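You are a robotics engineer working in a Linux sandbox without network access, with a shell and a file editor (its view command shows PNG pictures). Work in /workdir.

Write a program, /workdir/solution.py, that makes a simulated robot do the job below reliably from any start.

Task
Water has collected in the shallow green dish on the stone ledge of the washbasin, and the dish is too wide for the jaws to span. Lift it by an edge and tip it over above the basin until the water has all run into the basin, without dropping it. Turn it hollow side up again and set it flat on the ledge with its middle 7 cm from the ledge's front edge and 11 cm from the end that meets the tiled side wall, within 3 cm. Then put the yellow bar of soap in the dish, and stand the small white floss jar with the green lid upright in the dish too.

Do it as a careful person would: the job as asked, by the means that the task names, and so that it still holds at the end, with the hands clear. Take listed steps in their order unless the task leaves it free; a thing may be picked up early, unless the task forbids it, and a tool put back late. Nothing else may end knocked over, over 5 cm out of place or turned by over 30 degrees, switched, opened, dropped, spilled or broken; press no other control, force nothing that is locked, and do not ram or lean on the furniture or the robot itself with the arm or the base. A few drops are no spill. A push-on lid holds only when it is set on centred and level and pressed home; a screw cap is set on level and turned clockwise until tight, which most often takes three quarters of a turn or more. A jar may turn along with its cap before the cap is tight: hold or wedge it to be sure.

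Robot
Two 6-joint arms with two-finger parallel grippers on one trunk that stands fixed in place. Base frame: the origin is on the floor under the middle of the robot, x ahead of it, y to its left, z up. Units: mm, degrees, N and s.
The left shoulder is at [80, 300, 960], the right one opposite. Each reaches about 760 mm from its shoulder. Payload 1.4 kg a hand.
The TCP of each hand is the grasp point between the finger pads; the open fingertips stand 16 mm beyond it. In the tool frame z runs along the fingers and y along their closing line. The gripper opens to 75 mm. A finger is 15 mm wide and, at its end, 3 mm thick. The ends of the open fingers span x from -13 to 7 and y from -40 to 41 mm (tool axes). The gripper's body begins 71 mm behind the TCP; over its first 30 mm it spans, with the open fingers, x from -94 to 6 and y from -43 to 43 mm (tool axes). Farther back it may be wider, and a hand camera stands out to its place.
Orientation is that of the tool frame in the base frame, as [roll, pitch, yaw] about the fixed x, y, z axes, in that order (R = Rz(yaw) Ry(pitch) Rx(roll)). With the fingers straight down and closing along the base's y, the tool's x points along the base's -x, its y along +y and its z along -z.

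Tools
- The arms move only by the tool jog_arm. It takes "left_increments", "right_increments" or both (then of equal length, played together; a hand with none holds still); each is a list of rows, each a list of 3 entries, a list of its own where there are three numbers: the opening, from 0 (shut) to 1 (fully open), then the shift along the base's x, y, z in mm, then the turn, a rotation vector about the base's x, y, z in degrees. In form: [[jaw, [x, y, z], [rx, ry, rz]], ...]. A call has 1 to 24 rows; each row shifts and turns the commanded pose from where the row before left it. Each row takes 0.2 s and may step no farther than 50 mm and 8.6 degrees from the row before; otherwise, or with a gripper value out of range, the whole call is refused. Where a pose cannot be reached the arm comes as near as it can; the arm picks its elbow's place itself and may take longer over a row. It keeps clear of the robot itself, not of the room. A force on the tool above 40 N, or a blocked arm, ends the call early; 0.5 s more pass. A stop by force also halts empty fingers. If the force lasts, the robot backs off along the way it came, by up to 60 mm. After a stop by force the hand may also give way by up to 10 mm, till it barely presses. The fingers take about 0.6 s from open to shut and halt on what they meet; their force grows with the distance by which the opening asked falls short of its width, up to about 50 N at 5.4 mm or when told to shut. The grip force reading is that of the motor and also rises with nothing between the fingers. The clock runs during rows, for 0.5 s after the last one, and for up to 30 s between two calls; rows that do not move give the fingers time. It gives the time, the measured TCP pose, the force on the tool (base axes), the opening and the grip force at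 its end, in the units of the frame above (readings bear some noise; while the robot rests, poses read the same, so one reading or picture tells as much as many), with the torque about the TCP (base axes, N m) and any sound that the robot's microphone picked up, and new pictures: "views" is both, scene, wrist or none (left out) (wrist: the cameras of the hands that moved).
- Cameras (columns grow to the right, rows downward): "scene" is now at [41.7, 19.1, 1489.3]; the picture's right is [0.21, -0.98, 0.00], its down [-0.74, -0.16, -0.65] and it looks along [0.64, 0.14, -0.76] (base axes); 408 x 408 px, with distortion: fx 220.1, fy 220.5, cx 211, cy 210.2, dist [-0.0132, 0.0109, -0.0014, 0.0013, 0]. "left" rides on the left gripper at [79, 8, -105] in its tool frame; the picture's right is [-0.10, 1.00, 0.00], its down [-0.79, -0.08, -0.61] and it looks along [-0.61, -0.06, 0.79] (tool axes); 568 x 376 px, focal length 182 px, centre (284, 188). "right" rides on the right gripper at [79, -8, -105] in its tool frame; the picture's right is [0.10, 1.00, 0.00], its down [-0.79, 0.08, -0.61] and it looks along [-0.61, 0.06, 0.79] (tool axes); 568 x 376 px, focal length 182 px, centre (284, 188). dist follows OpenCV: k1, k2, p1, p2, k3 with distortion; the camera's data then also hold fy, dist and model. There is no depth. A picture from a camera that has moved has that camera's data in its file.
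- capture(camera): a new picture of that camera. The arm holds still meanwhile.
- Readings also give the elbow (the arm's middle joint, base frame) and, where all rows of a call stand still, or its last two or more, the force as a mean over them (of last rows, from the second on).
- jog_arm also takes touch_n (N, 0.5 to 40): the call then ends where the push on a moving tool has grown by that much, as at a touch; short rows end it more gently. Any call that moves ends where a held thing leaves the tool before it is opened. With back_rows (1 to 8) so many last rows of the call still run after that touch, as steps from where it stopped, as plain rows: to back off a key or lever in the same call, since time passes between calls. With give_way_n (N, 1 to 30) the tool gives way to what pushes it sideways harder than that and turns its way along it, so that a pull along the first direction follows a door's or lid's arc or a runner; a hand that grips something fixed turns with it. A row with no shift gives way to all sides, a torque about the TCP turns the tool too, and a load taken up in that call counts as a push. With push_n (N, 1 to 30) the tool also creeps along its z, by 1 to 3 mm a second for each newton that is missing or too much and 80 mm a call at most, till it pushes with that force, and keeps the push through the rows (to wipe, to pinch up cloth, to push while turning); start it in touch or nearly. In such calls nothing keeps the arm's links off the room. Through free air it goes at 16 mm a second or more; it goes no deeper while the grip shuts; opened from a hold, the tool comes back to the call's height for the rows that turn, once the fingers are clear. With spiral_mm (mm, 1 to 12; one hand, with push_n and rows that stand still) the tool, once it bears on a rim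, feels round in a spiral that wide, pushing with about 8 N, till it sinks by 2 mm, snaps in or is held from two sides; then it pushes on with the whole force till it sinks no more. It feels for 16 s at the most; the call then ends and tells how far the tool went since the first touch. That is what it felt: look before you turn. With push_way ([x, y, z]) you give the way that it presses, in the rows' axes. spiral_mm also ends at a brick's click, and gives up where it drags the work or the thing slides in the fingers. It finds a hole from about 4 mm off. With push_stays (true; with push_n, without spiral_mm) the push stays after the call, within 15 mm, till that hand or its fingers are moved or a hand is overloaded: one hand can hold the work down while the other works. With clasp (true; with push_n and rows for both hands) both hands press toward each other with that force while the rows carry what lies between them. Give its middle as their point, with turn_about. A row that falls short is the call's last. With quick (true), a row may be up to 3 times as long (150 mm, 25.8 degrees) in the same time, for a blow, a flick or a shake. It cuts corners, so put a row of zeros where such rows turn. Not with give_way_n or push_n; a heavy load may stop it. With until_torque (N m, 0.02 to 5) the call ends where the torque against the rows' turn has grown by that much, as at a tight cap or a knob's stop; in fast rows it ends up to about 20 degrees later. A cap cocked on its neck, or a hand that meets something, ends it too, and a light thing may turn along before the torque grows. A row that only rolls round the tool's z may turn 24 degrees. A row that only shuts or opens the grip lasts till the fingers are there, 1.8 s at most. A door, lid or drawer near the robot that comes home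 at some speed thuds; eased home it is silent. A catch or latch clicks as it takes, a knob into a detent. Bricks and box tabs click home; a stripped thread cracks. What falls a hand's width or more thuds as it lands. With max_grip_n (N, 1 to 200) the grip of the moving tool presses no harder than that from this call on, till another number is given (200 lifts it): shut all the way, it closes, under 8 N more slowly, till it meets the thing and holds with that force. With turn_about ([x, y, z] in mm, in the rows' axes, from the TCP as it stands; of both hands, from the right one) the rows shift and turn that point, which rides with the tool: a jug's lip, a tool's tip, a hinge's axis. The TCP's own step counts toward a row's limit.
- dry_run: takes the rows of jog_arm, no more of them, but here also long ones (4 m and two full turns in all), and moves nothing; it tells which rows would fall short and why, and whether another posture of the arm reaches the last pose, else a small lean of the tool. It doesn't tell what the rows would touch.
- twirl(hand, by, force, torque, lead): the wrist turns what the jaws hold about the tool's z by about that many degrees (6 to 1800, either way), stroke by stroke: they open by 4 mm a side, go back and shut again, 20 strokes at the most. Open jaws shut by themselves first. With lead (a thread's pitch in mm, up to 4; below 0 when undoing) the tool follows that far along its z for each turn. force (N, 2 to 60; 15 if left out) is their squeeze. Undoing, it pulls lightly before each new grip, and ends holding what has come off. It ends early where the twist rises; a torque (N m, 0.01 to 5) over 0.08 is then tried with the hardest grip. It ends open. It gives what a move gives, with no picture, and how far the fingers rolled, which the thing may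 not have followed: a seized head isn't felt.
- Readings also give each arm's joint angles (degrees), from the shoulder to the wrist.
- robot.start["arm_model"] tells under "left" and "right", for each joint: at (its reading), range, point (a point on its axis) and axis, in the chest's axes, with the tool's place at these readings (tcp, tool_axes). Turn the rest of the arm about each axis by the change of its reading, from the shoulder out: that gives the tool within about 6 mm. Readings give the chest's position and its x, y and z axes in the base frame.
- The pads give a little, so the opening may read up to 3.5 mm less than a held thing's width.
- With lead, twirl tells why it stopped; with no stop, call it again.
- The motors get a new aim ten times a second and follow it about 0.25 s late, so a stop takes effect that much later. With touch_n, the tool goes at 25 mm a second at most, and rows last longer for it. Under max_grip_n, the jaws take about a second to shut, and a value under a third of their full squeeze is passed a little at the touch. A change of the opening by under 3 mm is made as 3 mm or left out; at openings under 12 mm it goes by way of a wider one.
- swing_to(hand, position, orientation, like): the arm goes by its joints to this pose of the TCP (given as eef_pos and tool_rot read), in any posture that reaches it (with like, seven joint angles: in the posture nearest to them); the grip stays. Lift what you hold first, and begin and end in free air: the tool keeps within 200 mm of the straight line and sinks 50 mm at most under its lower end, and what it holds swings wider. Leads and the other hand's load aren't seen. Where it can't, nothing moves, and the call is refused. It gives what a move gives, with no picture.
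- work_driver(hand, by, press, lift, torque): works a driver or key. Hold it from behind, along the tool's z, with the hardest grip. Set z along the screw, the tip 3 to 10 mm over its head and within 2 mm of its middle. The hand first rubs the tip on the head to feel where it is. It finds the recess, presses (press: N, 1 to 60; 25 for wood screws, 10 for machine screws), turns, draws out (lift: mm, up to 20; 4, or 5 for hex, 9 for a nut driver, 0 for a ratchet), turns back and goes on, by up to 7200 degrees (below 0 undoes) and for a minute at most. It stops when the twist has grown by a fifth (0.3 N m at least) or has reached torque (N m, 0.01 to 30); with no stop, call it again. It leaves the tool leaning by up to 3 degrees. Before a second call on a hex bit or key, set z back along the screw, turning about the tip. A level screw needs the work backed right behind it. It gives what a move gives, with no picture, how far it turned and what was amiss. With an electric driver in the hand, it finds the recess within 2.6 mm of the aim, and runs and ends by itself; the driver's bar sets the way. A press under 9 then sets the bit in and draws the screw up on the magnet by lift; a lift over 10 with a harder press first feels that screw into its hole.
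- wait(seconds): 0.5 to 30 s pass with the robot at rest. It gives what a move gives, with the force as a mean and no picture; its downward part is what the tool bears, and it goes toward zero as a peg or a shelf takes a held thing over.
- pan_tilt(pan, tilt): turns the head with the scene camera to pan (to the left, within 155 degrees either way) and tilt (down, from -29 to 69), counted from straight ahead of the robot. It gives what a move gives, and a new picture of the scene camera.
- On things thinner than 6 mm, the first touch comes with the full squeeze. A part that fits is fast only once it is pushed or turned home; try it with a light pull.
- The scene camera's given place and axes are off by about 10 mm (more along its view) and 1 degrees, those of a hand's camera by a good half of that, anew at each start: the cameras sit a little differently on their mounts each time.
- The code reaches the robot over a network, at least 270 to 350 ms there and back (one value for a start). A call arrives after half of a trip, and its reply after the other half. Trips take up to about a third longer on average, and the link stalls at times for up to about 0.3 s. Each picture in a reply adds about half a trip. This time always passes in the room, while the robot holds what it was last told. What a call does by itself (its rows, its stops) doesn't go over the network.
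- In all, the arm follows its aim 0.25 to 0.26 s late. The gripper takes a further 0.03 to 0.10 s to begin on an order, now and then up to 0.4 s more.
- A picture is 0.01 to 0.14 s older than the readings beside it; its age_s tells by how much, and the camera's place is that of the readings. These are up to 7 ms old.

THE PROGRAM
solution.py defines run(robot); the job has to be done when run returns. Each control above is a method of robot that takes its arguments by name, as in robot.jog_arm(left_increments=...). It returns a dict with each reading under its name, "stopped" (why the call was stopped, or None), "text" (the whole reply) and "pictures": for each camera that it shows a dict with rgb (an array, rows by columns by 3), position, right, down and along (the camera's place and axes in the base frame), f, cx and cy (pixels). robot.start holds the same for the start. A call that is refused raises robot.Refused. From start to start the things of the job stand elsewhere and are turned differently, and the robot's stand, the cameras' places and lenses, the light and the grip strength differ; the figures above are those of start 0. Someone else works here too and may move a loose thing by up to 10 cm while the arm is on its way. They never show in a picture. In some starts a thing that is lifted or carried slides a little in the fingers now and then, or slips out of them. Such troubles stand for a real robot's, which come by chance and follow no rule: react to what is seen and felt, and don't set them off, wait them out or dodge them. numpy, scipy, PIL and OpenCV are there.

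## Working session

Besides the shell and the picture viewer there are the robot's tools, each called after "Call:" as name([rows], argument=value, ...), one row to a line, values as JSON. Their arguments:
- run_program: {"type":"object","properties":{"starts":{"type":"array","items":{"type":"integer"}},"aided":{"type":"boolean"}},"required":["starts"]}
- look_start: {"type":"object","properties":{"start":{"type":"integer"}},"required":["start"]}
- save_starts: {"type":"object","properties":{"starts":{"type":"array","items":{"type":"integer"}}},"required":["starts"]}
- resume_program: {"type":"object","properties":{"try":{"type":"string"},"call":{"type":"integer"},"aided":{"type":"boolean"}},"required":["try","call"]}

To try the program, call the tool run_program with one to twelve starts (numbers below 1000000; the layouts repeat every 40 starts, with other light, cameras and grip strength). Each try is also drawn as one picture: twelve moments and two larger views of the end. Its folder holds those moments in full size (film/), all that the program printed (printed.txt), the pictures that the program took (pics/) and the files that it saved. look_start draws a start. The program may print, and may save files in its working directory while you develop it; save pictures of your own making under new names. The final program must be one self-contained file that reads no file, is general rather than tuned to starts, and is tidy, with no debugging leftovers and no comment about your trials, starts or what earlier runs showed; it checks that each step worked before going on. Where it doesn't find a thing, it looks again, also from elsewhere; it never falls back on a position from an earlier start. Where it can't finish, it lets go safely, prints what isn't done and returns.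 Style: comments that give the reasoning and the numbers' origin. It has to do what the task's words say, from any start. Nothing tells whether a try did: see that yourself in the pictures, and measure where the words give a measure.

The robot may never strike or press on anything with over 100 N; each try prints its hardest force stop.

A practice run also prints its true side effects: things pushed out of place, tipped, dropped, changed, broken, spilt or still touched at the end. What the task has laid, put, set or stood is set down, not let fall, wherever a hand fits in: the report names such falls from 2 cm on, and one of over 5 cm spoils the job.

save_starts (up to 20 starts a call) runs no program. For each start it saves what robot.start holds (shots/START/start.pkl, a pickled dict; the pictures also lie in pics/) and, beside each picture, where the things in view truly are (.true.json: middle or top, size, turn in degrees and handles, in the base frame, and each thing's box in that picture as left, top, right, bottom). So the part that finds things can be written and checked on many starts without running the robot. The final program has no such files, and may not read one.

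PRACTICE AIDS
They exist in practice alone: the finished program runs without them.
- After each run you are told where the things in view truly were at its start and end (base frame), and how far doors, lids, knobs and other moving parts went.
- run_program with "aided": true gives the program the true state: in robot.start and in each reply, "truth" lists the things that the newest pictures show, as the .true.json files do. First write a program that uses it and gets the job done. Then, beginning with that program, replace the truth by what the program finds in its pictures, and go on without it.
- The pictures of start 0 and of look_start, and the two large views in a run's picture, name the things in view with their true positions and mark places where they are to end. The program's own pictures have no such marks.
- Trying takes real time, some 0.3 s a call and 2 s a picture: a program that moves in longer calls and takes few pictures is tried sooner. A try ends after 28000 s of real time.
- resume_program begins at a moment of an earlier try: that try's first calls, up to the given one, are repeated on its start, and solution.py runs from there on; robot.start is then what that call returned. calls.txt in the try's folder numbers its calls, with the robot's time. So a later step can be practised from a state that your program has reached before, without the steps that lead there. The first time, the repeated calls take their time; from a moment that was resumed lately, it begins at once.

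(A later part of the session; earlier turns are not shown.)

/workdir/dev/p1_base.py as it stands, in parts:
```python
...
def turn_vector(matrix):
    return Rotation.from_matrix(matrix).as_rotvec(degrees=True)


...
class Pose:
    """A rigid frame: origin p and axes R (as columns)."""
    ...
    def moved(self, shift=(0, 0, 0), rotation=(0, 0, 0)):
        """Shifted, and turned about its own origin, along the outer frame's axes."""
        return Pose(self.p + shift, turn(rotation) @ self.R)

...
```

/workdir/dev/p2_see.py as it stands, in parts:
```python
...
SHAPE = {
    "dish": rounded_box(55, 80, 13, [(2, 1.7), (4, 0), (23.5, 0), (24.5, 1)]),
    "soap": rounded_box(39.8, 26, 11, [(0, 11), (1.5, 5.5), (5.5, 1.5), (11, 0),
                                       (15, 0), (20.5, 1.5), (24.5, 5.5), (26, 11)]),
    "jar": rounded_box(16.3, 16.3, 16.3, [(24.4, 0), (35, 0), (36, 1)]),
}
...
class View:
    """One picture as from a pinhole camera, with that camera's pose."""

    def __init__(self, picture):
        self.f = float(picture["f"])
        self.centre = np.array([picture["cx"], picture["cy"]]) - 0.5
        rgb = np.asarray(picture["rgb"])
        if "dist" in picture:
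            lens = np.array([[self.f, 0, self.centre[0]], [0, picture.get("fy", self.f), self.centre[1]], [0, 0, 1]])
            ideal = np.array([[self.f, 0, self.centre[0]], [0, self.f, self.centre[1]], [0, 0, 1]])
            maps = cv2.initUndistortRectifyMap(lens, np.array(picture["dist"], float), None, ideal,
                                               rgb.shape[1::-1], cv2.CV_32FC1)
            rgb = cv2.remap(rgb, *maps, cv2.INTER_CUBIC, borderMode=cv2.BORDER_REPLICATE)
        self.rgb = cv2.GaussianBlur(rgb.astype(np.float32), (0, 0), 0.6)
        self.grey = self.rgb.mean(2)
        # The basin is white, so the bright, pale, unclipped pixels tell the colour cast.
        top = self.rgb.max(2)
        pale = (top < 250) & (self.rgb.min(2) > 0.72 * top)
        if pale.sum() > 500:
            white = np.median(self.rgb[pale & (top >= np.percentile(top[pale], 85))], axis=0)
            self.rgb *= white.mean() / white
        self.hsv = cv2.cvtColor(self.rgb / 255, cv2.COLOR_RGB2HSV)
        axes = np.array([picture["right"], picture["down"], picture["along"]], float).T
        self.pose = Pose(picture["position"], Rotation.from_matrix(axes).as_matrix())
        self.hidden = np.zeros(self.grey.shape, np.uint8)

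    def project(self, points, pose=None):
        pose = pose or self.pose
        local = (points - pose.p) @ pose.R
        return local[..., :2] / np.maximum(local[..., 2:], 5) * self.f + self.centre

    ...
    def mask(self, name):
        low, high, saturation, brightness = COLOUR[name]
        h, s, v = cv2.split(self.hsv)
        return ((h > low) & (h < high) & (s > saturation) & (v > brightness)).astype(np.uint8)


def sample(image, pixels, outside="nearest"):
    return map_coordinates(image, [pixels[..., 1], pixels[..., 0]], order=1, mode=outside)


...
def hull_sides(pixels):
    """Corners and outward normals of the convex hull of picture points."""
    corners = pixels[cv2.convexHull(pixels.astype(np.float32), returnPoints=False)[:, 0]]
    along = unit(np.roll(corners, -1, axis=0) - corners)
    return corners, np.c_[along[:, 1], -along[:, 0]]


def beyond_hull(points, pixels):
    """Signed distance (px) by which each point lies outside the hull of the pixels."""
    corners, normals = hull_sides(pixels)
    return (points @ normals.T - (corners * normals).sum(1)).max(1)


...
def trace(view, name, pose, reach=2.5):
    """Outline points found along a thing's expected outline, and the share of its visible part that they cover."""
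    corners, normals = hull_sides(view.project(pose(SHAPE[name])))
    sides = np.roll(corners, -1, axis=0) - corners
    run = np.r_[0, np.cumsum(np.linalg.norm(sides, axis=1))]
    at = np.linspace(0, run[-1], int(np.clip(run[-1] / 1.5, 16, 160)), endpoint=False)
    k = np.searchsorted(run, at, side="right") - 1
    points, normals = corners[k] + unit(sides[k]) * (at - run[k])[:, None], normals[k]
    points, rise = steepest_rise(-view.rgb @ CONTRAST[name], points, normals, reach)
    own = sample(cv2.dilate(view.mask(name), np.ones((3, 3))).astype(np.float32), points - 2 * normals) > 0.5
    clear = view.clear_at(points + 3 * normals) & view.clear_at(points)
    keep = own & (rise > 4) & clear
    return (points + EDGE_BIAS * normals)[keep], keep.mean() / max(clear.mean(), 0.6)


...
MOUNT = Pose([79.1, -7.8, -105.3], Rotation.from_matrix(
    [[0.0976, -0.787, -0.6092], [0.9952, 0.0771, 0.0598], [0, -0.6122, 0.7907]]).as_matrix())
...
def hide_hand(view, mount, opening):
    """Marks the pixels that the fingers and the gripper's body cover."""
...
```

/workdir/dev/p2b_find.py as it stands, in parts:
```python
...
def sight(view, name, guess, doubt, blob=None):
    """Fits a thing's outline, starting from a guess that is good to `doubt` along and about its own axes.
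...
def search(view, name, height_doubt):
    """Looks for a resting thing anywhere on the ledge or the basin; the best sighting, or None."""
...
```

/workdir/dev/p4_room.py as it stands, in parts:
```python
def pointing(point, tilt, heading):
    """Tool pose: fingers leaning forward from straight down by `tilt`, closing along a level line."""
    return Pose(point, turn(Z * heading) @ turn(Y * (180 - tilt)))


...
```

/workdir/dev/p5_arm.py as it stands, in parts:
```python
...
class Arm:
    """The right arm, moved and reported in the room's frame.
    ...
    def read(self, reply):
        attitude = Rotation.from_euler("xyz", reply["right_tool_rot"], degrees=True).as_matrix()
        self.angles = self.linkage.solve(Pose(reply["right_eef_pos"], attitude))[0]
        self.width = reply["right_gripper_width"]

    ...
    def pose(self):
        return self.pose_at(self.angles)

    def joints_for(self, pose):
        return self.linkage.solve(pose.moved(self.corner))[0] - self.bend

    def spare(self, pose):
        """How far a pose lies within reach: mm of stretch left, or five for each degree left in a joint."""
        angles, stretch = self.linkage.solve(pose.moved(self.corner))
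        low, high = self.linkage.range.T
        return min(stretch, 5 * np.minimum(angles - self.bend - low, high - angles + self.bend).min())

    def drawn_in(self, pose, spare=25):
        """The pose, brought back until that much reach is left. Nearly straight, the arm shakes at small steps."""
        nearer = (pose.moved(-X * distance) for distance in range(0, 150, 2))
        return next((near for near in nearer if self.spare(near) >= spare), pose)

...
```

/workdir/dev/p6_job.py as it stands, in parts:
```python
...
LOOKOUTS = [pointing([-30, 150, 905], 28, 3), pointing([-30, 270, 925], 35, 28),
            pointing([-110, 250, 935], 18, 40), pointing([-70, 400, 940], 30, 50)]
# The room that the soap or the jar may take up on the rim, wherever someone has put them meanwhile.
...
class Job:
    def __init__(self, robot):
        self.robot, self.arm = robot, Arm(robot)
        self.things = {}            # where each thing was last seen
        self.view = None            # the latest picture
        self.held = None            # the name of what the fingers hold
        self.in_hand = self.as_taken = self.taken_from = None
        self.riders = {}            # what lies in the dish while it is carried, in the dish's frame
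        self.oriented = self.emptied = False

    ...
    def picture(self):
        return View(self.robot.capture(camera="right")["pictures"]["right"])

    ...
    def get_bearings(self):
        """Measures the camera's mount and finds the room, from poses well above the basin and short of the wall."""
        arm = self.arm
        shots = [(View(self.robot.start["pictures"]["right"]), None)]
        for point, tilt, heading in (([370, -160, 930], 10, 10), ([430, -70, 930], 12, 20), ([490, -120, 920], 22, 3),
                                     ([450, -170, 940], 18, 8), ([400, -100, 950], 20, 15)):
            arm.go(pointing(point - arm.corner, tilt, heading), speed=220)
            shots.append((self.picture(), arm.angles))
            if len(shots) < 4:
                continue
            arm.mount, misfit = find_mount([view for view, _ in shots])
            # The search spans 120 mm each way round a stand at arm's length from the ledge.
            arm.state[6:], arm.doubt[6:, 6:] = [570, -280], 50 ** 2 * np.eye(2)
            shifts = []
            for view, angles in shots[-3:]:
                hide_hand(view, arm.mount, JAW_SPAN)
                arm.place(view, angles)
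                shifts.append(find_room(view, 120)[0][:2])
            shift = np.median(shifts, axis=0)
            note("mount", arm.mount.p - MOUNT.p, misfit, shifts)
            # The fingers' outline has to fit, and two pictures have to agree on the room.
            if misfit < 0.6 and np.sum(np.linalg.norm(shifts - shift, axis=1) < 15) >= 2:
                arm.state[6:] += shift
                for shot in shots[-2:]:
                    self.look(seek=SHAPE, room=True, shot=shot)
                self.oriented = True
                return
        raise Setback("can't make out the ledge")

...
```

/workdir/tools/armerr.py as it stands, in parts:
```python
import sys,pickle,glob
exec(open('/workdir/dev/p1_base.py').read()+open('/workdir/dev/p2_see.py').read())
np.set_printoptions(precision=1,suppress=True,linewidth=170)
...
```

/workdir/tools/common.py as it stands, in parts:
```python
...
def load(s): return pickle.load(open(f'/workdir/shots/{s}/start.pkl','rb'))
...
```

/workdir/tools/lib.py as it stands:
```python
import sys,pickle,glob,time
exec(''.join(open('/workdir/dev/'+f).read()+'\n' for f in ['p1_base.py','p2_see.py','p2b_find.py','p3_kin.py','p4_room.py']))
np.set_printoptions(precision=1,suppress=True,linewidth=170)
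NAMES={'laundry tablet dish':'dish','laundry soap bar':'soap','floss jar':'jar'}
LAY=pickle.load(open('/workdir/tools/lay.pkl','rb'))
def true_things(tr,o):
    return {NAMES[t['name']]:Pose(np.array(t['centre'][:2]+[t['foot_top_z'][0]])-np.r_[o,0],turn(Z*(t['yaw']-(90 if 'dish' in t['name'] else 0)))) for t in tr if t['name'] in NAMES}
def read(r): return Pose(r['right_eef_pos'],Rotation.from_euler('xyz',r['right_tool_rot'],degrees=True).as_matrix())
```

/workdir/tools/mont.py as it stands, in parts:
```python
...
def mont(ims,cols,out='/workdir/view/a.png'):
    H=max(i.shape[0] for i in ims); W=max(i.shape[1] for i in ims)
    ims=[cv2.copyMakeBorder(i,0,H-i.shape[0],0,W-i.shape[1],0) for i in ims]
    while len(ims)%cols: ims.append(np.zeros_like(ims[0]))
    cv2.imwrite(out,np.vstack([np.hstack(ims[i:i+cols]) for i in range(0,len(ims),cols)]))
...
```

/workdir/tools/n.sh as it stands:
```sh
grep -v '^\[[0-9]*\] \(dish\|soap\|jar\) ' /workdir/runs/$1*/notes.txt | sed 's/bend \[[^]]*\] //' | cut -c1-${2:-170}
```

```bash
cd /workdir/tools; python -c "
from lib import *
for d in pickle.load(open(glob.glob('/workdir/runs/016_start51*/draw.pkl')[0],'rb')):
    if d[1]=='dish' and d[0]<26: print(d[0],round(d[3],2),d[4],'cam',d[5][0],'guess',d[6][0],np.round(d[7],1),d[8][0])
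"; sh n.sh 016_start61 | sed -n '/STEP standing/,$p' | head -12; sh n.sh 016_start46 | grep -v 'look\|room\|travel'
```

```text
7 0.69 False cam [-274.4  169.2 1015.6] guess [133.8  89.2 748. ] [50.  50.  16.8  0.   0.  60. ] [165.3 148.1 742.2]
7 0.55 False cam [-274.4  169.2 1015.6] guess [133.8  89.2 748. ] [50.  50.  16.8  0.   0.  60. ] [171.6 129.  754.9]
7 0.69 False cam [-274.4  169.2 1015.6] guess [133.8  89.2 748. ] [50.  50.  16.8  0.   0.  60. ] [165.3 148.1 742.2]
7 1.0 True cam [-240.7  139.9  993.6] guess [160.3 137.9 748. ] [10.  10.   2.9  0.   0.   8. ] [161.3 132.8 750.5]
9 1.0 True cam [-156.7  132.9  958.2] guess [160.2 135.8 748. ] [10.  10.   3.1  0.   0.   8. ] [160.5 137.5 750.4]
11 0.56 True cam [-10.6 122.1 803. ] guess [160.3 140.2 748. ] [10.  10.   3.4  0.   0.   8. ] [160.  142.6 749.7]
11 0.52 False cam [-10.6 122.1 803. ] guess [130.8 142.4 748. ] [50.  50.   3.4  0.   0.  60. ] [160.  142.5 749.7]
11 0.52 False cam [-10.6 122.1 803. ] guess [130.8 142.4 748. ] [50.  50.   3.4  0.   0.  60. ] [160.  142.5 749.7]
11 0.53 False cam [-10.6 122.1 803. ] guess [130.8 142.4 748. ] [50.  50.   3.4  0.   0.  60. ] [160.  142.5 749.7]
14 0.29 True cam [ -8.3 122.4 761.1] guess [160.  142.6 748. ] [10.  10.   3.6  0.   0.   8. ] [159.4 142.7 749.9]
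19 0.99 True cam [-156.7  133.8  958.3] guess [160.  142.6 748. ] [10.  10.   3.5  0.   0.   8. ] [159.6 143.6 749.2]
21 0.53 True cam [ -8.4 123.9 804.5] guess [160.1 143.2 748. ] [10.  10.   3.4  0.   0.   8. ] [159.6 141.7 747.6]
21 0.55 False cam [ -8.4 123.9 804.5] guess [123.  140.2 748. ] [50.  50.   3.4  0.   0.  60. ] [159.6 141.7 747.5]
21 0.55 False cam [ -8.4 123.9 804.5] guess [123.  140.2 748. ] [50.  50.   3.4  0.   0.  60. ] [159.6 141.7 747.5]
21 0.55 False cam [ -8.4 123.9 804.5] guess [123.  140.2 748. ] [50.  50.   3.4  0.   0.  60. ] [159.6 141.8 747.5]
24 0.36 True cam [ -7.9 120.7 760.4] guess [159.6 141.7 748. ] [10.  10.   3.5  0.   0.   8. ] [160.4 141.7 748.7]
[64] STEP standing the jar in the dish
[64] travel None 15 81.83
[64] SETBACK standing the jar in the dish a pose is out of reach
[67] went [0.7 0.5 4.7] [ 0.1 -0.3  0.1]
[67] travel None 15 88.11
[68] went [-0.4  0.8 -0.8] [0.1 0.2 0. ]
[69] room [ 1. -3.  0.] 0.48
[69] look [-30.7 151.9 904.4] {dish: ([ 76.9 111.4 747.8] -0.75 0.89), soap: ([ 80.  138.6 751.4] -1.32 0.97)}
[69] STEP standing the jar in the dish
[69] travel None 15 81.77
[69] SETBACK standing the jar in the dish a pose is out of reach
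[72] went [ 0.2 -0.1  0.5] [ 0.1  0.3 -0.1]
[2] went [-2.3  0.1 -1.7] [-0.3  0.5  0.1]
[4] went [-0.4  1.5 -1.2] [0.2 0.4 0.2]
[6] went [2.6 0.5 3. ] [ 0.1 -0.4  0. ]
[7] mount [-7.8 -0.2  8.8] 0.12 ([ 6. 57.] [ 8. 51.] [ 9. 50.])
[8] went [-0.   0.5 -1.3] [ 0.1  0.3 -0.1]
[9] STEP pouring the water out
[9] choose dish None
[9] choose dish (3.91 [-34.5 -10.   25.7] 48.00 -0.00 41.20)
[10] went [0.9 2.  2.7] [ 0.3 -0.6  0. ]
[13] off [-0.5 -0.7 -2.2] [-0.1  0.3 -0. ]
[16] drag 9 [ 62.  164.9 748. ] [-0.4  0.2  9.9]
[17] went [-1.  -0.8 -0.9] [-0.1 -0.   0. ]
[18] went [ 1.1 -0.1 -1.9] [-0.1  0.3  0. ]
[19] choose dish None
[19] choose dish (6.19 [  0.  -62.   26.9] 36.00 -0.00 27.18)
[20] went [-0.8 -2.  -2.8] [-0.4  0.4 -0.2]
[23] off [-0.3 -0.5  1.1] [0.1 0.1 0.2]
[26] drag 7 [ 72.4 132.  748. ] [-1.9  5.5 -1. ]
[27] went [ 0.3 -1.8 -2.6] [-0.1  0.1  0. ]
[28] went [1.3 0.4 2.6] [ 0.1 -0.2  0. ]
[29] choose dish (16.68 [-4.  78.5 20.6] 52.00 -0.00 37.06)
[30] went [-0.8 -1.   1.6] [ 0.1  0.3 -0.1]
[33] off [-1.7 -0.8 -1.8] [-0.5  0.6  0.1]
[35] grip 2.40
[36] went [-0.5 -0.8 -1.4] [-0.2  0.3 -0. ]
[37] hold dish [ 0.1 -0.7  0.1] [ 0.2  0.  -0.1] 0.83 2.40
[38] went [ 0.8  0.6 -1.1] [-0.1  0.   0. ]
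[39] hold dish [-0.4 -1.1  0. ] [ 0.1  0.1 -0.1] 0.88 2.40
[39] pour 60 24 30.49 [889.  870.2 860.3 847.3 822.4 805.  805.  805. ]
[41] went [2.7 1.3 0.7] [ 0.2 -0.1 -0. ]
[42] hold dish [-0.5 -0.7  0. ] [ 0.2 -0.1  0.1] 0.77 2.30
[42] pour 60 24 29.90 [889.  870.2 860.3 847.3 822.4 805.  805.  805. ]
[44] went [-0.3  0.5  2.2] [ 0.3 -0.4  0.4]
[45] went [-2.5  0.2  0.4] [-0.1 -0.2  0.2]
[47] went [ 1.4 -0.2 -3.6] [-0.5  0.5 -0.5]
[49] hold dish [ 0.  -1.3  0.4] [-0.1 -0.   0.1] 0.82 2.20
[49] tipped 114.02
[49] pour 60 24 30.21 [889.  870.2 860.3 847.3 822.4 805.  805.  805. ]
[51] went [ 1.2 -2.2 -1.9] [-0.4  0.4  0.1]
[52] hold dish [-0.5 -0.6  0.1] [ 0.1 -0.   0.2] 0.78 2.20
[53] went [ 0.1  1.2 -0.2] [-0.1  0.1  0.4]
[54] went [ 0.7 -0.2  2.1] [ 0.1 -0.1  0.3]
[55] hold dish [ 0.2 -0.7  0.2] [ 0.1 -0.   0.4] 0.88 2.20
[57] off [-0.1  0.2 -0.1] [-0.1  0.1  0.1]
[59] down [2.3 1.5 0.1]
[61] went [ 0.3  0.4 -1.1] [-0.2  0.2  0. ]
[62] went [ 0.1 -0.6  0.2] [ 0.2 -0.2  0.1]
[63] wet (0.76 0.71)
[63] STEP putting the soap in the dish
[64] went [-1.1  1.6 -1.2] [-0.2  0.3  0.5]
[65] choose soap (10.41 [-22.4  -2.2  19.4] 50.00 15.00 23.82)
[66] went [0.1 0.4 0.8] [-0.1  0.1  0.3]
[69] off [-0.2 -0.6 -3.1] [-0.3  0.3 -0.1]
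[71] grip 53.80
[72] went [ 1.2 -1.3 -1.9] [-0.3  0.4 -0. ]
[73] hold soap [ 5.8  0.1 -0.6] [ 0.8  0.6 -0. ] 0.85 53.70
[73] spot [ 0. 28.  3.] -0.00 3.49
[74] went [0.1 2.  0.1] [0.1 0.1 0.2]
[76] hold soap [-0.5  0.  -0.2] [-0.2  0.6  0. ] 0.80 53.70
[76] spot [ 0. 28.  3.] -0.00 3.61
[78] off [-0.2 -0.8  0.1] [-0.3  0.1  0. ]
[80] down [4.1 1.  1.4]
[82] went [ 1.2 -1.6 -0.1] [-0.2 -0.2  0.1]
[83] went [ 0.2 -0.7 -0.3] [0.  0.1 0. ]
[84] STEP standing the jar in the dish
[85] went [ 2.4 -1.6 -2.5] [-0.   0.1  0.3]
[86] choose jar (19.83 [ 0.   0.  22.4] 42.00 15.00 26.53)
[87] went [ 1.9 -0.2  0.2] [-0.1 -0.1  0.2]
[90] off [-0.6 -0.5 -0.7] [-0.1  0.1  0.3]
[92] grip 31.00
[93] went [-0.6 -1.5 -4.5] [-0.4  0.5  0.2]
[94] hold jar [ 0.  -0.   0.1] [0. 0. 0.] 0.28 31.00
[94] spot [-20. -40.   3.] -8.00 6.73
[95] went [ 0.3 -0.3  0.9] [-0.1  0.4  0.2]
[97] hold jar [ 0.  -0.   0.1] [0. 0. 0.] 0.37 31.00
[97] spot [  0. -36.   3.] -8.00 11.50
[99] off [-0.7 -0.9 -1.8] [-0.   0.6  0.3]
[100] down [0.1 0.2 1.1]
[102] went [ 2.1 -0.9  1.6] [ 0.1 -0.   0.2]
[103] went [ 1.6 -0.5 -0.2] [ 0.  -0.2  0.3]
[105] went [ 3.2 -1.   3.9] [ 0.5 -0.1  0.4]
```

```bash
cd /workdir/tools; cat > t_wb.py <<'E'
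from lib import *
for run in sys.argv[1:]:
    log=pickle.load(open(glob.glob(f'/workdir/runs/{run}*/log.pkl')[0],'rb'))
    draw=pickle.load(open(glob.glob(f'/workdir/runs/{run}*/draw.pkl')[0],'rb'))
    for i,(n,k,r) in enumerate(log[:45]):
        p=r.get('pictures',{}).get('right')
        if p is None: continue
        v=View(p); raw=cv2.GaussianBlur(p['rgb'].astype(np.float32),(0,0),0.6)
        g=(v.rgb.mean((0,1))/raw.mean((0,1)))
        ds=[d for d in draw if d[0]==i and d[1]=='dish']
        s=''
        if ds:
            d=ds[-1]; m=np.zeros(v.grey.shape,np.uint8); cv2.fillPoly(m,[np.int32(d[2])],1); m=cv2.erode(m,np.ones((3,3)))
            h=v.hsv[m>0]; s=f"sup {d[3]:.2f} hue {np.percentile(h[:,0],[5,50,95])} sat {np.percentile(h[:,1],[5,50,95])*100} val {np.percentile(h[:,2],[5,50,95])*100} in {v.mask('dish')[m>0].mean():.2f}"
        print(run[-2:],i,(g*100).round(),s)
E
python t_wb.py 016_start51 016_start46 | cut -c1-170 | awk 'NR<=12 || /^46/'
```

```text
51 0 [ 95.  99. 106.] 
51 3 [ 96.  99. 105.] 
51 5 [ 96.  99. 105.] 
51 7 [ 97.  99. 104.] sup 1.00 hue [ 71.7 167.3 170.4] sat [18.8 49.5 69.5] val [20.7 54.5 66.6] in 0.75
51 9 [ 97. 100. 104.] sup 1.00 hue [132.2 163.7 168.6] sat [30.4 49.6 76.8] val [13.6 40.7 59. ] in 0.72
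51 11 [ 94.  97. 110.] sup 0.53 hue [135.6 166.1 185.6] sat [22.5 60.6 85.4] val [ 9.2 33.8 66.5] in 0.84
51 14 [ 94.  98. 109.] sup 0.29 hue [129.  161.9 173.1] sat [38.8 60.  74.7] val [ 8.2 28.3 60.9] in 0.85
51 19 [ 97. 100. 104.] sup 0.99 hue [131.8 164.2 168.7] sat [31.5 49.3 76.1] val [15.6 44.8 63.6] in 0.73
51 21 [ 94.  97. 110.] sup 0.55 hue [134.3 166.6 190.9] sat [19.1 60.3 86.4] val [ 9.5 35.3 69. ] in 0.81
51 24 [ 94.  98. 109.] sup 0.36 hue [137.9 162.5 173.4] sat [40.9 60.5 75.2] val [ 9.1 29.7 60.7] in 0.88
51 29 [ 97. 100. 104.] sup 0.99 hue [140.6 164.3 168.7] sat [34.  50.2 78.5] val [14.1 36.2 52.3] in 0.77
51 31 [ 94.  97. 110.] sup 0.57 hue [138.5 166.4 188.1] sat [21. 60. 85.] val [11.  38.6 74. ] in 0.84
46 0 [ 93.  98. 111.] 
46 3 [ 97.  99. 105.] 
46 5 [ 97.  99. 104.] 
46 7 [ 99. 100. 101.] sup 0.95 hue [144.6 167.6 170.4] sat [32.2 50.6 81. ] val [18.8 42.9 55.5] in 0.82
46 9 [ 99. 100. 101.] sup 0.97 hue [153.  165.  169.6] sat [32.9 49.1 87.7] val [14.3 33.3 53.1] in 0.75
46 11 [ 95.  97. 110.] sup 0.96 hue [151.6 173.5 190.4] sat [21.4 66.1 92.2] val [ 9.  31.2 53.4] in 0.69
46 14 [ 94.  97. 110.] sup 0.80 hue [141.6 169.8 180.7] sat [44.9 68.1 84.5] val [ 4.2 25.  50.1] in 0.91
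46 19 [ 99. 100. 101.] sup 0.91 hue [157.7 166.6 170.3] sat [31.5 50.2 88. ] val [17.9 39.6 58.9] in 0.76
46 21 [ 95.  97. 109.] sup 0.81 hue [161.7 179.8 186. ] sat [34.4 51.5 91.3] val [13.2 45.3 58. ] in 0.82
46 24 [ 93.  96. 113.] sup 0.87 hue [162.9 181.  195.7] sat [28.8 64.7 89.5] val [11.4 45.7 63.8] in 0.67
46 29 [ 99. 100. 101.] sup 0.98 hue [154.5 164.5 169.6] sat [27.6 49.  88.4] val [15.8 34.9 56.6] in 0.69
46 31 [ 95.  97. 109.] sup 0.98 hue [164.3 175.4 188.5] sat [23.4 72.4 85.2] val [16.  30.7 53.1] in 0.71
46 34 [ 93.  96. 113.] sup 0.72 hue [144.7 176.  181. ] sat [58.  76.2 84.5] val [ 7.5 25.5 33.5] in 0.94
46 37 [ 94.  96. 111.] sup 0.83 hue [158.4 175.1 178.5] sat [55.2 73.7 81.6] val [20.6 31.1 38.1] in 0.98
46 39 [ 99. 100. 102.] sup 0.88 hue [158.2 167.3 169.4] sat [47.8 74.2 83.7] val [21.8 30.9 41. ] in 0.98
46 42 [ 98. 100. 101.] sup 0.77 hue [155.6 162.1 165. ] sat [44.7 70.1 81.5] val [22.2 31.2 41.1] in 0.96
```

```bash
cd /workdir/tools; cat > t_lk.py <<'E'
from lib import *
exec(open('/workdir/dev/p5_arm.py').read()); exec(open('/workdir/dev/p6_job.py').read())
note=lambda *a:None
log=pickle.load(open(glob.glob('/workdir/runs/016_start61*/log.pkl')[0],'rb'))
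class R: start=log[0][2]
arm=Arm(R); print(arm.linkage.range)
for cx in (560,610):
  for cy in (-330,-280,-230):
    arm.state[6:]=cx+3,cy
    print(cx,cy,[(round(arm.spare(p)),round(arm.spare(arm.drawn_in(p))),round((p.p-arm.drawn_in(p).p)[0])) for p in LOOKOUTS], arm.joints_for(LOOKOUTS[3]))
E
python t_lk.py; grep -m3 'look' ../runs/016_start61/notes.txt | cut -c1-150
```

```text
[[-148.  173.]
 [ -88.  118.]
 [   2.  175.]
 [ -88.   88.]
 [   2.  178.]
 [-118.  118.]]
560 -330 [(83, 83, 0), (67, 67, 0), (63, 63, 0), (3, 26, 34)] [39.7 60.  25.6 64.8 84.9 -8.9]
560 -280 [(68, 68, 0), (45, 45, 0), (40, 40, 0), (-27, 25, 84)] [43.6 67.3 13.7 69.1 86.8 -5.5]
560 -230 [(48, 48, 0), (18, 26, 10), (13, 25, 18), (-60, -60, 0)] [47.1 68.6 13.7 67.6 88.6 -2.5]
610 -330 [(38, 38, 0), (26, 26, 0), (23, 26, 4), (-34, 26, 84)] [ 36.5  67.5  13.7  69.4  83.3 -11.8]
610 -280 [(24, 26, 2), (5, 26, 26), (2, 26, 32), (-62, 25, 134)] [40.3 68.7 13.7 67.9 85.2 -8.4]
610 -230 [(6, 26, 24), (-20, 26, 60), (-23, 25, 68), (-93, -93, 0)] [43.8 69.8 13.7 66.6 86.9 -5.4]
[7] look [-71.3 106.3 926.3] bend [   0.1   -0.1   -0.5   -1.5    0.3    1.   569.1 -223.1] {dish: ([ 58.5 140.4 749.2] -0.91 0.94), soap: ([ 58.3 306
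[7] look [-71.7 109.1 925.6] bend [   0.5   -0.4    0.1   -1.7    0.3    1.3  566.8 -223. ] {dish: ([ 60.  139.6 749.2] -1.00 0.86), soap: ([ 55.8 304
[9] look [-31.8 151.6 903.3] bend [   0.7   -0.1   -0.2   -1.6    0.4    1.5  566.9 -222.6] {dish: ([ 60.5 144.7 748.5] -0.01 0.82), soap: ([ 53.3 307
```

```bash
cd /workdir; python - <<'E'
import re
def sub(f,a,b,c=1):
    s=open(f).read(); assert s.count(a)>=1,(f,a); open(f,'w').write(s.replace(a,b) if c==0 else s.replace(a,b,c))
sub('dev/p2_see.py','''    def __init__(self, picture):
        self.f''','''    def __init__(self, picture, white=None):
        self.f''')
sub('dev/p2_see.py','''        # The basin is white, so the bright, pale, unclipped pixels tell the colour cast.
        top = self.rgb.max(2)
        pale = (top < 250) & (self.rgb.min(2) > 0.72 * top)
        if pale.sum() > 500:
            white = np.median(self.rgb[pale & (top >= np.percentile(top[pale], 85))], axis=0)
            self.rgb *= white.mean() / white
''','''        self.white = np.ones(3) if white is None else white
        # With the white basin in view, the bright, pale, unclipped pixels tell the colour cast.
        top = self.rgb.max(2)
        pale = (top < 250) & (self.rgb.min(2) > 0.72 * top)
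        if white is None and pale.sum() > 500:
            self.white = np.median(self.rgb[pale & (top >= np.percentile(top[pale], 85))], axis=0)
        self.rgb *= self.white.mean() / self.white
''')
sub('dev/p6_job.py','''        return View(self.robot.capture(camera="right")["pictures"]["right"])''','''        return View(self.robot.capture(camera="right")["pictures"]["right"], self.white)''')
sub('dev/p6_job.py','''        self.view = None            # the latest picture
''','''        self.view = None            # the latest picture
        self.white = None           # how white looks to the hand camera
''')
sub('dev/p6_job.py','''                arm.state[6:] += shift
''','''                arm.state[6:] += shift
                # Stone and tiles are beige, so the least yellow of the whites is the basin's.
                self.white = min((view.white for view, _ in shots), key=lambda white: white[0] / white[2])
''')
sub('dev/p6_job.py','pointing([-70, 400, 940], 30, 50)]','pointing([-130, 300, 945], 36, 55)]')
E
cd tools; python t_lk.py | tail -6; cat > t_tilt.py <<'E'
from lib import *
res=[]
for run in sorted(glob.glob('/workdir/runs/016*'))+sorted(glob.glob('/workdir/runs/009*'))[:6]:
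    log=pickle.load(open(run+'/log.pkl','rb')); draw=pickle.load(open(run+'/draw.pkl','rb'))
    white=min((View(log[i][2]['pictures']['right']).white for i in (0,3,5,7)),key=lambda w:w[0]/w[2])
    import re
    m=re.search(r'mount \[([^\]]*)\]',open(run+'/notes.txt').read()); mount=MOUNT.moved(np.array(m[1].split(),float))
    for d in draw:
        if not d[4] or d[0]<9 or d[0]>45 or d[7][3]>0 or d[7][0]!=10 or d[3]<0.15 or d[1]!='dish': continue
        out=[]
        for w,t in ((None,0),(white,0),(white,0.5)):
            v=View(log[d[0]][2]['pictures']['right'],w); v.pose=mount; hide_hand(v,mount,log[d[0]][2]['right_gripper_width']); v.pose=Pose(*d[5])
            db=list(d[7]); db[3]=db[4]=t
            s=sight(v,d[1],Pose(*d[6]),db); out.append(s)
        if min(s.support for s in out if s)<0.85: print(run[-2:],d[0],round(d[5][0][2]),[s and round(s.support,2) for s in out],out[2].pose.p-out[1].pose.p,turn_vector(out[2].pose.R@out[1].pose.R.T))
E
python t_tilt.py
```

```text
560 -330 [(83, 83, 0), (67, 67, 0), (63, 63, 0), (118, 118, 0)] [ 33.   20.4  92.7  33.   77.3 -18.1]
560 -280 [(68, 68, 0), (45, 45, 0), (40, 40, 0), (94, 94, 0)] [ 38.6  26.7  83.8  34.6  80.4 -13.4]
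560 -230 [(48, 48, 0), (18, 26, 10), (13, 25, 18), (65, 65, 0)] [43.4 34.5 72.  38.1 83.2 -9.4]
610 -330 [(38, 38, 0), (26, 26, 0), (23, 26, 4), (80, 80, 0)] [ 29.5  30.2  78.3  38.2  75.3 -21.1]
610 -280 [(24, 26, 2), (5, 26, 26), (2, 26, 32), (57, 57, 0)] [ 34.8  36.7  68.3  40.8  78.3 -16.6]
610 -230 [(6, 26, 24), (-20, 26, 60), (-23, 25, 68), (31, 31, 0)] [ 39.5  45.4  53.7  45.9  80.9 -12.7]Traceback (most recent call last):
  File "/workdir/tools/t_tilt.py", line 12, in <module>
    v=View(log[d[0]][2]['pictures']['right'],w); v.pose=mount; hide_hand(v,mount,log[d[0]][2]['right_gripper_width']); v.pose=Pose(*d[5])
                                                                                 ~~~~~~~~~~~~^^^^^^^^^^^^^^^^^^^^^^^
KeyError: 'right_gripper_width'
```

```bash
cd /workdir/tools; sed -i "s/log\[d\[0\]\]\[2\]\['right_gripper_width'\]/log[d[0]-1][2]['right_gripper_width']/" t_tilt.py; python t_tilt.py
```

```text
46 14 784 [np.float64(0.8), np.float64(0.76), np.float64(0.72)] [-0.   0.   0.1] [-0.1 -0.1 -0.2]
46 21 851 [np.float64(0.81), np.float64(0.82), np.float64(0.82)] [-0.2 -0.1  0.4] [-0.4 -0.1 -0.2]
46 24 812 [np.float64(0.87), np.float64(0.85), np.float64(0.84)] [-0.3 -0.1  0.3] [-0.2 -0.  -0.2]
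46 34 771 [np.float64(0.72), np.float64(0.51), np.float64(0.53)] [-0.   0.1  0. ] [ 0.1 -0.   0.2]
49 45 966 [np.float64(0.53), np.float64(0.53), np.float64(0.55)] [-1.1  0.2  0.8] [ 0.3 -0.2  0.3]
51 11 803 [np.float64(0.56), np.float64(0.49), np.float64(0.51)] [-0.1 -0.1  0. ] [0.1 0.2 0. ]
51 14 761 [np.float64(0.32), np.float64(0.32), np.float64(0.34)] [-1.5 -0.  -0.1] [ 0.6 -0.  -4.6]
51 21 804 [np.float64(0.53), np.float64(0.44), np.float64(0.48)] [-0.2 -0.1  0. ] [ 0.   0.3 -0.4]
51 24 760 [np.float64(0.36), np.float64(0.34), np.float64(0.33)] [-1.2 -0.  -0.1] [ 0.4 -0.  -3.7]
51 31 804 [np.float64(0.57), np.float64(0.48), np.float64(0.5)] [-0.1 -0.  -0. ] [0.1 0.2 0. ]
51 34 757 [np.float64(0.35), np.float64(0.32), np.float64(0.32)] [-0. -0.  0.] [ 0.  -0.  -0.3]
51 41 805 [np.float64(0.55), np.float64(0.46), np.float64(0.5)] [-0.2  0.  -0. ] [ 0.   0.4 -0.3]
51 44 761 [np.float64(0.34), np.float64(0.31), np.float64(0.32)] [-4.1 -0.5 -0.3] [ 0.9 -0.1 -8.6]
61 9 958 [np.float64(0.82), np.float64(0.81), np.float64(0.82)] [ 0.3  0.  -0.2] [-0.2 -0.4 -0.2]
61 14 766 [np.float64(0.71), np.float64(0.67), np.float64(0.65)] [-0.   0.1 -0. ] [-0.1  0.   0.2]
41 11 828 [np.float64(0.84), np.float64(0.82), np.float64(0.89)] [-0.4  0.1  0.1] [-0.1  0.2 -0.1]
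41 14 785 [np.float64(0.52), np.float64(0.49), np.float64(0.51)] [-0.6 -0.8  0.1] [0.2 0.1 0.7]
41 24 782 [np.float64(0.91), np.float64(0.81), np.float64(0.82)] [0.3 0.  0. ] [ 0.  -0.1  0. ]
42 11 857 [np.float64(0.73), np.float64(0.73), np.float64(0.73)] [-0.2 -0.3  0.1] [0.  0.3 0. ]
42 24 785 [np.float64(0.81), np.float64(0.82), np.float64(0.81)] [-0.2 -0.   0.1] [ 0.1 -0.1  0.1]
43 9 958 [np.float64(0.79), np.float64(0.79), np.float64(0.78)] [-0.4 -0.1  0.5] [0.  0.1 0. ]
43 14 788 [np.float64(0.8), np.float64(0.8), np.float64(0.79)] [-0.3  0.2  0.2] [ 0.2 -0.1  0.4]
44 14 784 [np.float64(0.85), np.float64(0.84), np.float64(0.83)] [ 0.3 -0.2 -0.1] [-0.1  0.  -0.3]
46 14 782 [np.float64(0.76), np.float64(0.69), np.float64(0.72)] [ 0.4  0.  -0.2] [0.4 0.1 1.2]
46 21 852 [np.float64(0.78), np.float64(0.78), np.float64(0.74)] [-0.8 -2.1  0.9] [0.1 0.3 0.2]
46 24 813 [np.float64(0.86), np.float64(0.85), np.float64(0.84)] [-0.2 -0.   0.1] [-0.1  0.  -0.1]
46 34 782 [np.float64(0.81), np.float64(0.59), np.float64(0.59)] [ 0.1 -0.  -0. ] [-0. -0. -0.]
47 14 809 [np.float64(0.82), np.float64(0.81), np.float64(0.81)] [0.1 0.  0.1] [ 0.  -0.2  0.1]
47 21 860 [np.float64(0.8), np.float64(0.79), np.float64(0.78)] [-0.1 -0.   0.1] [-0.1  0.  -0.1]
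47 34 786 [np.float64(0.87), np.float64(0.83), np.float64(0.83)] [-0.5  0.1  0.2] [0.1 0.  0.3]
```

```bash
cd /workdir/tools; cat > t_tr.py <<'E'
from lib import *
from mont import mont
import re
ims=[]
for a in sys.argv[1:]:
    run,i,name=(a+':dish').split(':')[:3]; i=int(i); run=glob.glob(f'/workdir/runs/{run}*')[0]
    log=pickle.load(open(run+'/log.pkl','rb')); draw=pickle.load(open(run+'/draw.pkl','rb'))
    white=min((View(log[i][2]['pictures']['right']).white for i in (0,3,5,7)),key=lambda w:w[0]/w[2])
    m=re.search(r'mount \[([^\]]*)\]',open(run+'/notes.txt').read()); mount=MOUNT.moved(np.array(m[1].split(),float))
    d=[d for d in draw if d[0]==i and d[1]==name][0]
    v=View(log[i][2]['pictures']['right'],white); v.pose=mount; hide_hand(v,mount,log[i-1][2]['right_gripper_width']); v.pose=Pose(*d[5])
    s=sight(v,name,Pose(*d[6]),d[7]); pts,share=trace(v,name,s.pose); px=v.project(s.pose(SHAPE[name])); e=beyond_hull(pts,px)
    print(a,round(s.support,2),round(share,2),np.percentile(e,[5,25,50,75,95]))
    lo=np.maximum(px.min(0)-12,0).astype(int); hi=np.minimum(px.max(0)+12,[567,375]).astype(int); k=min(6,1400/(hi-lo)[0])
    im=np.clip(v.rgb[lo[1]:hi[1],lo[0]:hi[0],::-1],0,255).astype(np.uint8).copy(); im[v.hidden[lo[1]:hi[1],lo[0]:hi[0]]>0,0]=160
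    im=cv2.resize(im,None,fx=k,fy=k,interpolation=cv2.INTER_CUBIC)
    cv2.polylines(im,[np.int32((hull_sides(px)[0]-lo+.5)*k)],True,(255,0,255),1)
    for p,ee in zip(pts,e): cv2.circle(im,tuple(np.int32((p-lo+.5)*k).tolist()),3,(0,255,255) if abs(ee)<.8 else (0,0,255),-1)
    ims.append(im[::-1,::-1])
mont(ims,1)
E
python t_tr.py 016_start51:11 016_start51:14 016_start46:34
```

```text
016_start51:11 0.49 0.56 [-1.3 -0.3 -0.   0.2  0.5]
016_start51:14 0.32 0.37 [-0.6 -0.1  0.   0.3  2. ]
016_start46:34 0.51 0.6 [-1.5 -0.1 -0.   0.1  2.5]
```

View /workdir/view/a.png

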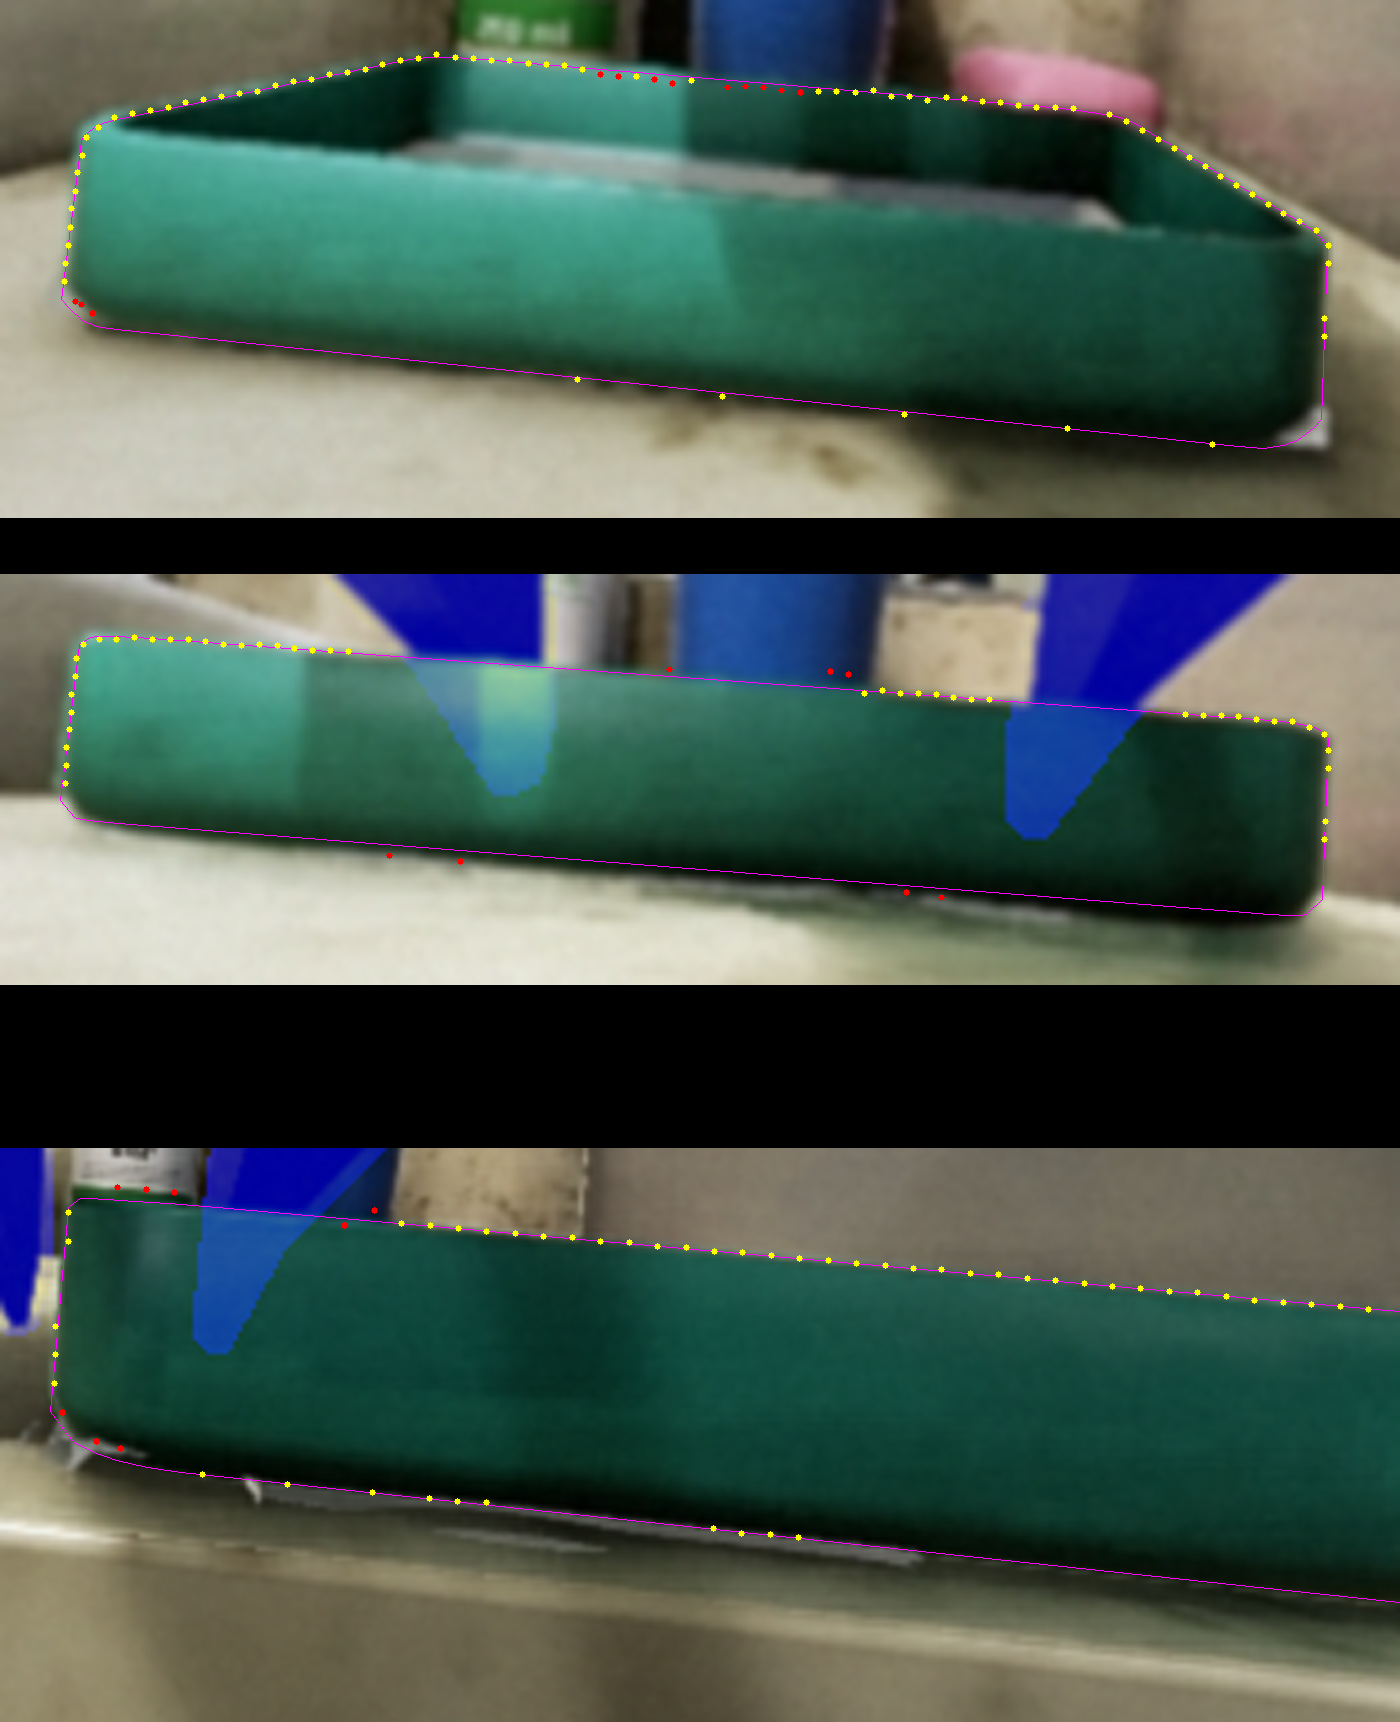

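```bash
cd /workdir; cat > tools/ed.py <<'E'
def sub(f,a,b,c=1):
    f='/workdir/dev/'+f; s=open(f).read(); assert s.count(a)==c,(f,s.count(a),a); open(f,'w').write(s.replace(a,b))
E
cd tools; python - <<'E'
from ed import sub
sub('p2_see.py','''    own = sample(cv2.dilate(view.mask(name), np.ones((3, 3))).astype(np.float32), points - 2 * normals) > 0.5
''','''    # The dish's lowest 5 mm lie in shade and take on the ledge's colour.
    insets = [2] + [5 * view.f / np.linalg.norm(pose.p - view.pose.p)] * (name == "dish")
    colour = cv2.dilate(view.mask(name), np.ones((3, 3))).astype(np.float32)
    own = np.any([sample(colour, points - inset * normals) > 0.5 for inset in insets], axis=0)
''')
E
sed -i 's/\[s and round(s.support,2) for s in out\]/np.array([s.support*100 if s else 0 for s in out]).round()/; s/<0.85/<0.75/' t_tilt.py; python t_tilt.py; python t_tr.py 016_start51:11 016_start51:14 016_start46:34 016_start49:45
```

```text
49 45 966 [53. 53. 55.] [-1.1  0.2  0.8] [ 0.3 -0.2  0.3]
51 11 803 [70. 69. 74.] [0.4 0.1 0.1] [ 0.  -0.3  0.1]
51 14 761 [48. 45. 55.] [ 0.4 -0.1 -0.1] [-0.3  0.   0.7]
51 21 804 [72. 68. 71.] [0.2 0.  0.1] [-0.  -0.2 -0. ]
51 24 760 [51. 48. 55.] [ 0.3 -0.1 -0.1] [-0.2 -0.   0.5]
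51 31 804 [73. 73. 75.] [0.2 0.  0.1] [-0.  -0.3 -0.1]
51 34 757 [56. 57. 59.] [ 0.5 -0.1 -0.1] [-0.3 -0.   0.6]
51 41 805 [75. 75. 73.] [0.1 0.  0. ] [-0.1 -0.2 -0.1]
51 44 761 [48. 46. 56.] [ 0.3 -0.  -0.2] [-0.4  0.   0.6]
41 14 785 [60. 57. 58.] [0.2 0.  0. ] [ 0.2 -0.1  0.5]
016_start51:11 0.69 0.98 [-1.2 -0.2  0.3  0.6  1.5]
016_start51:14 0.45 0.79 [-0.9 -0.1  0.4  0.9  2.3]
016_start46:34 0.88 0.97 [-0.6 -0.1 -0.   0.2  1.4]
016_start49:45 0.53 0.56 [-0.3 -0.1  0.   0.2  0.8]
```

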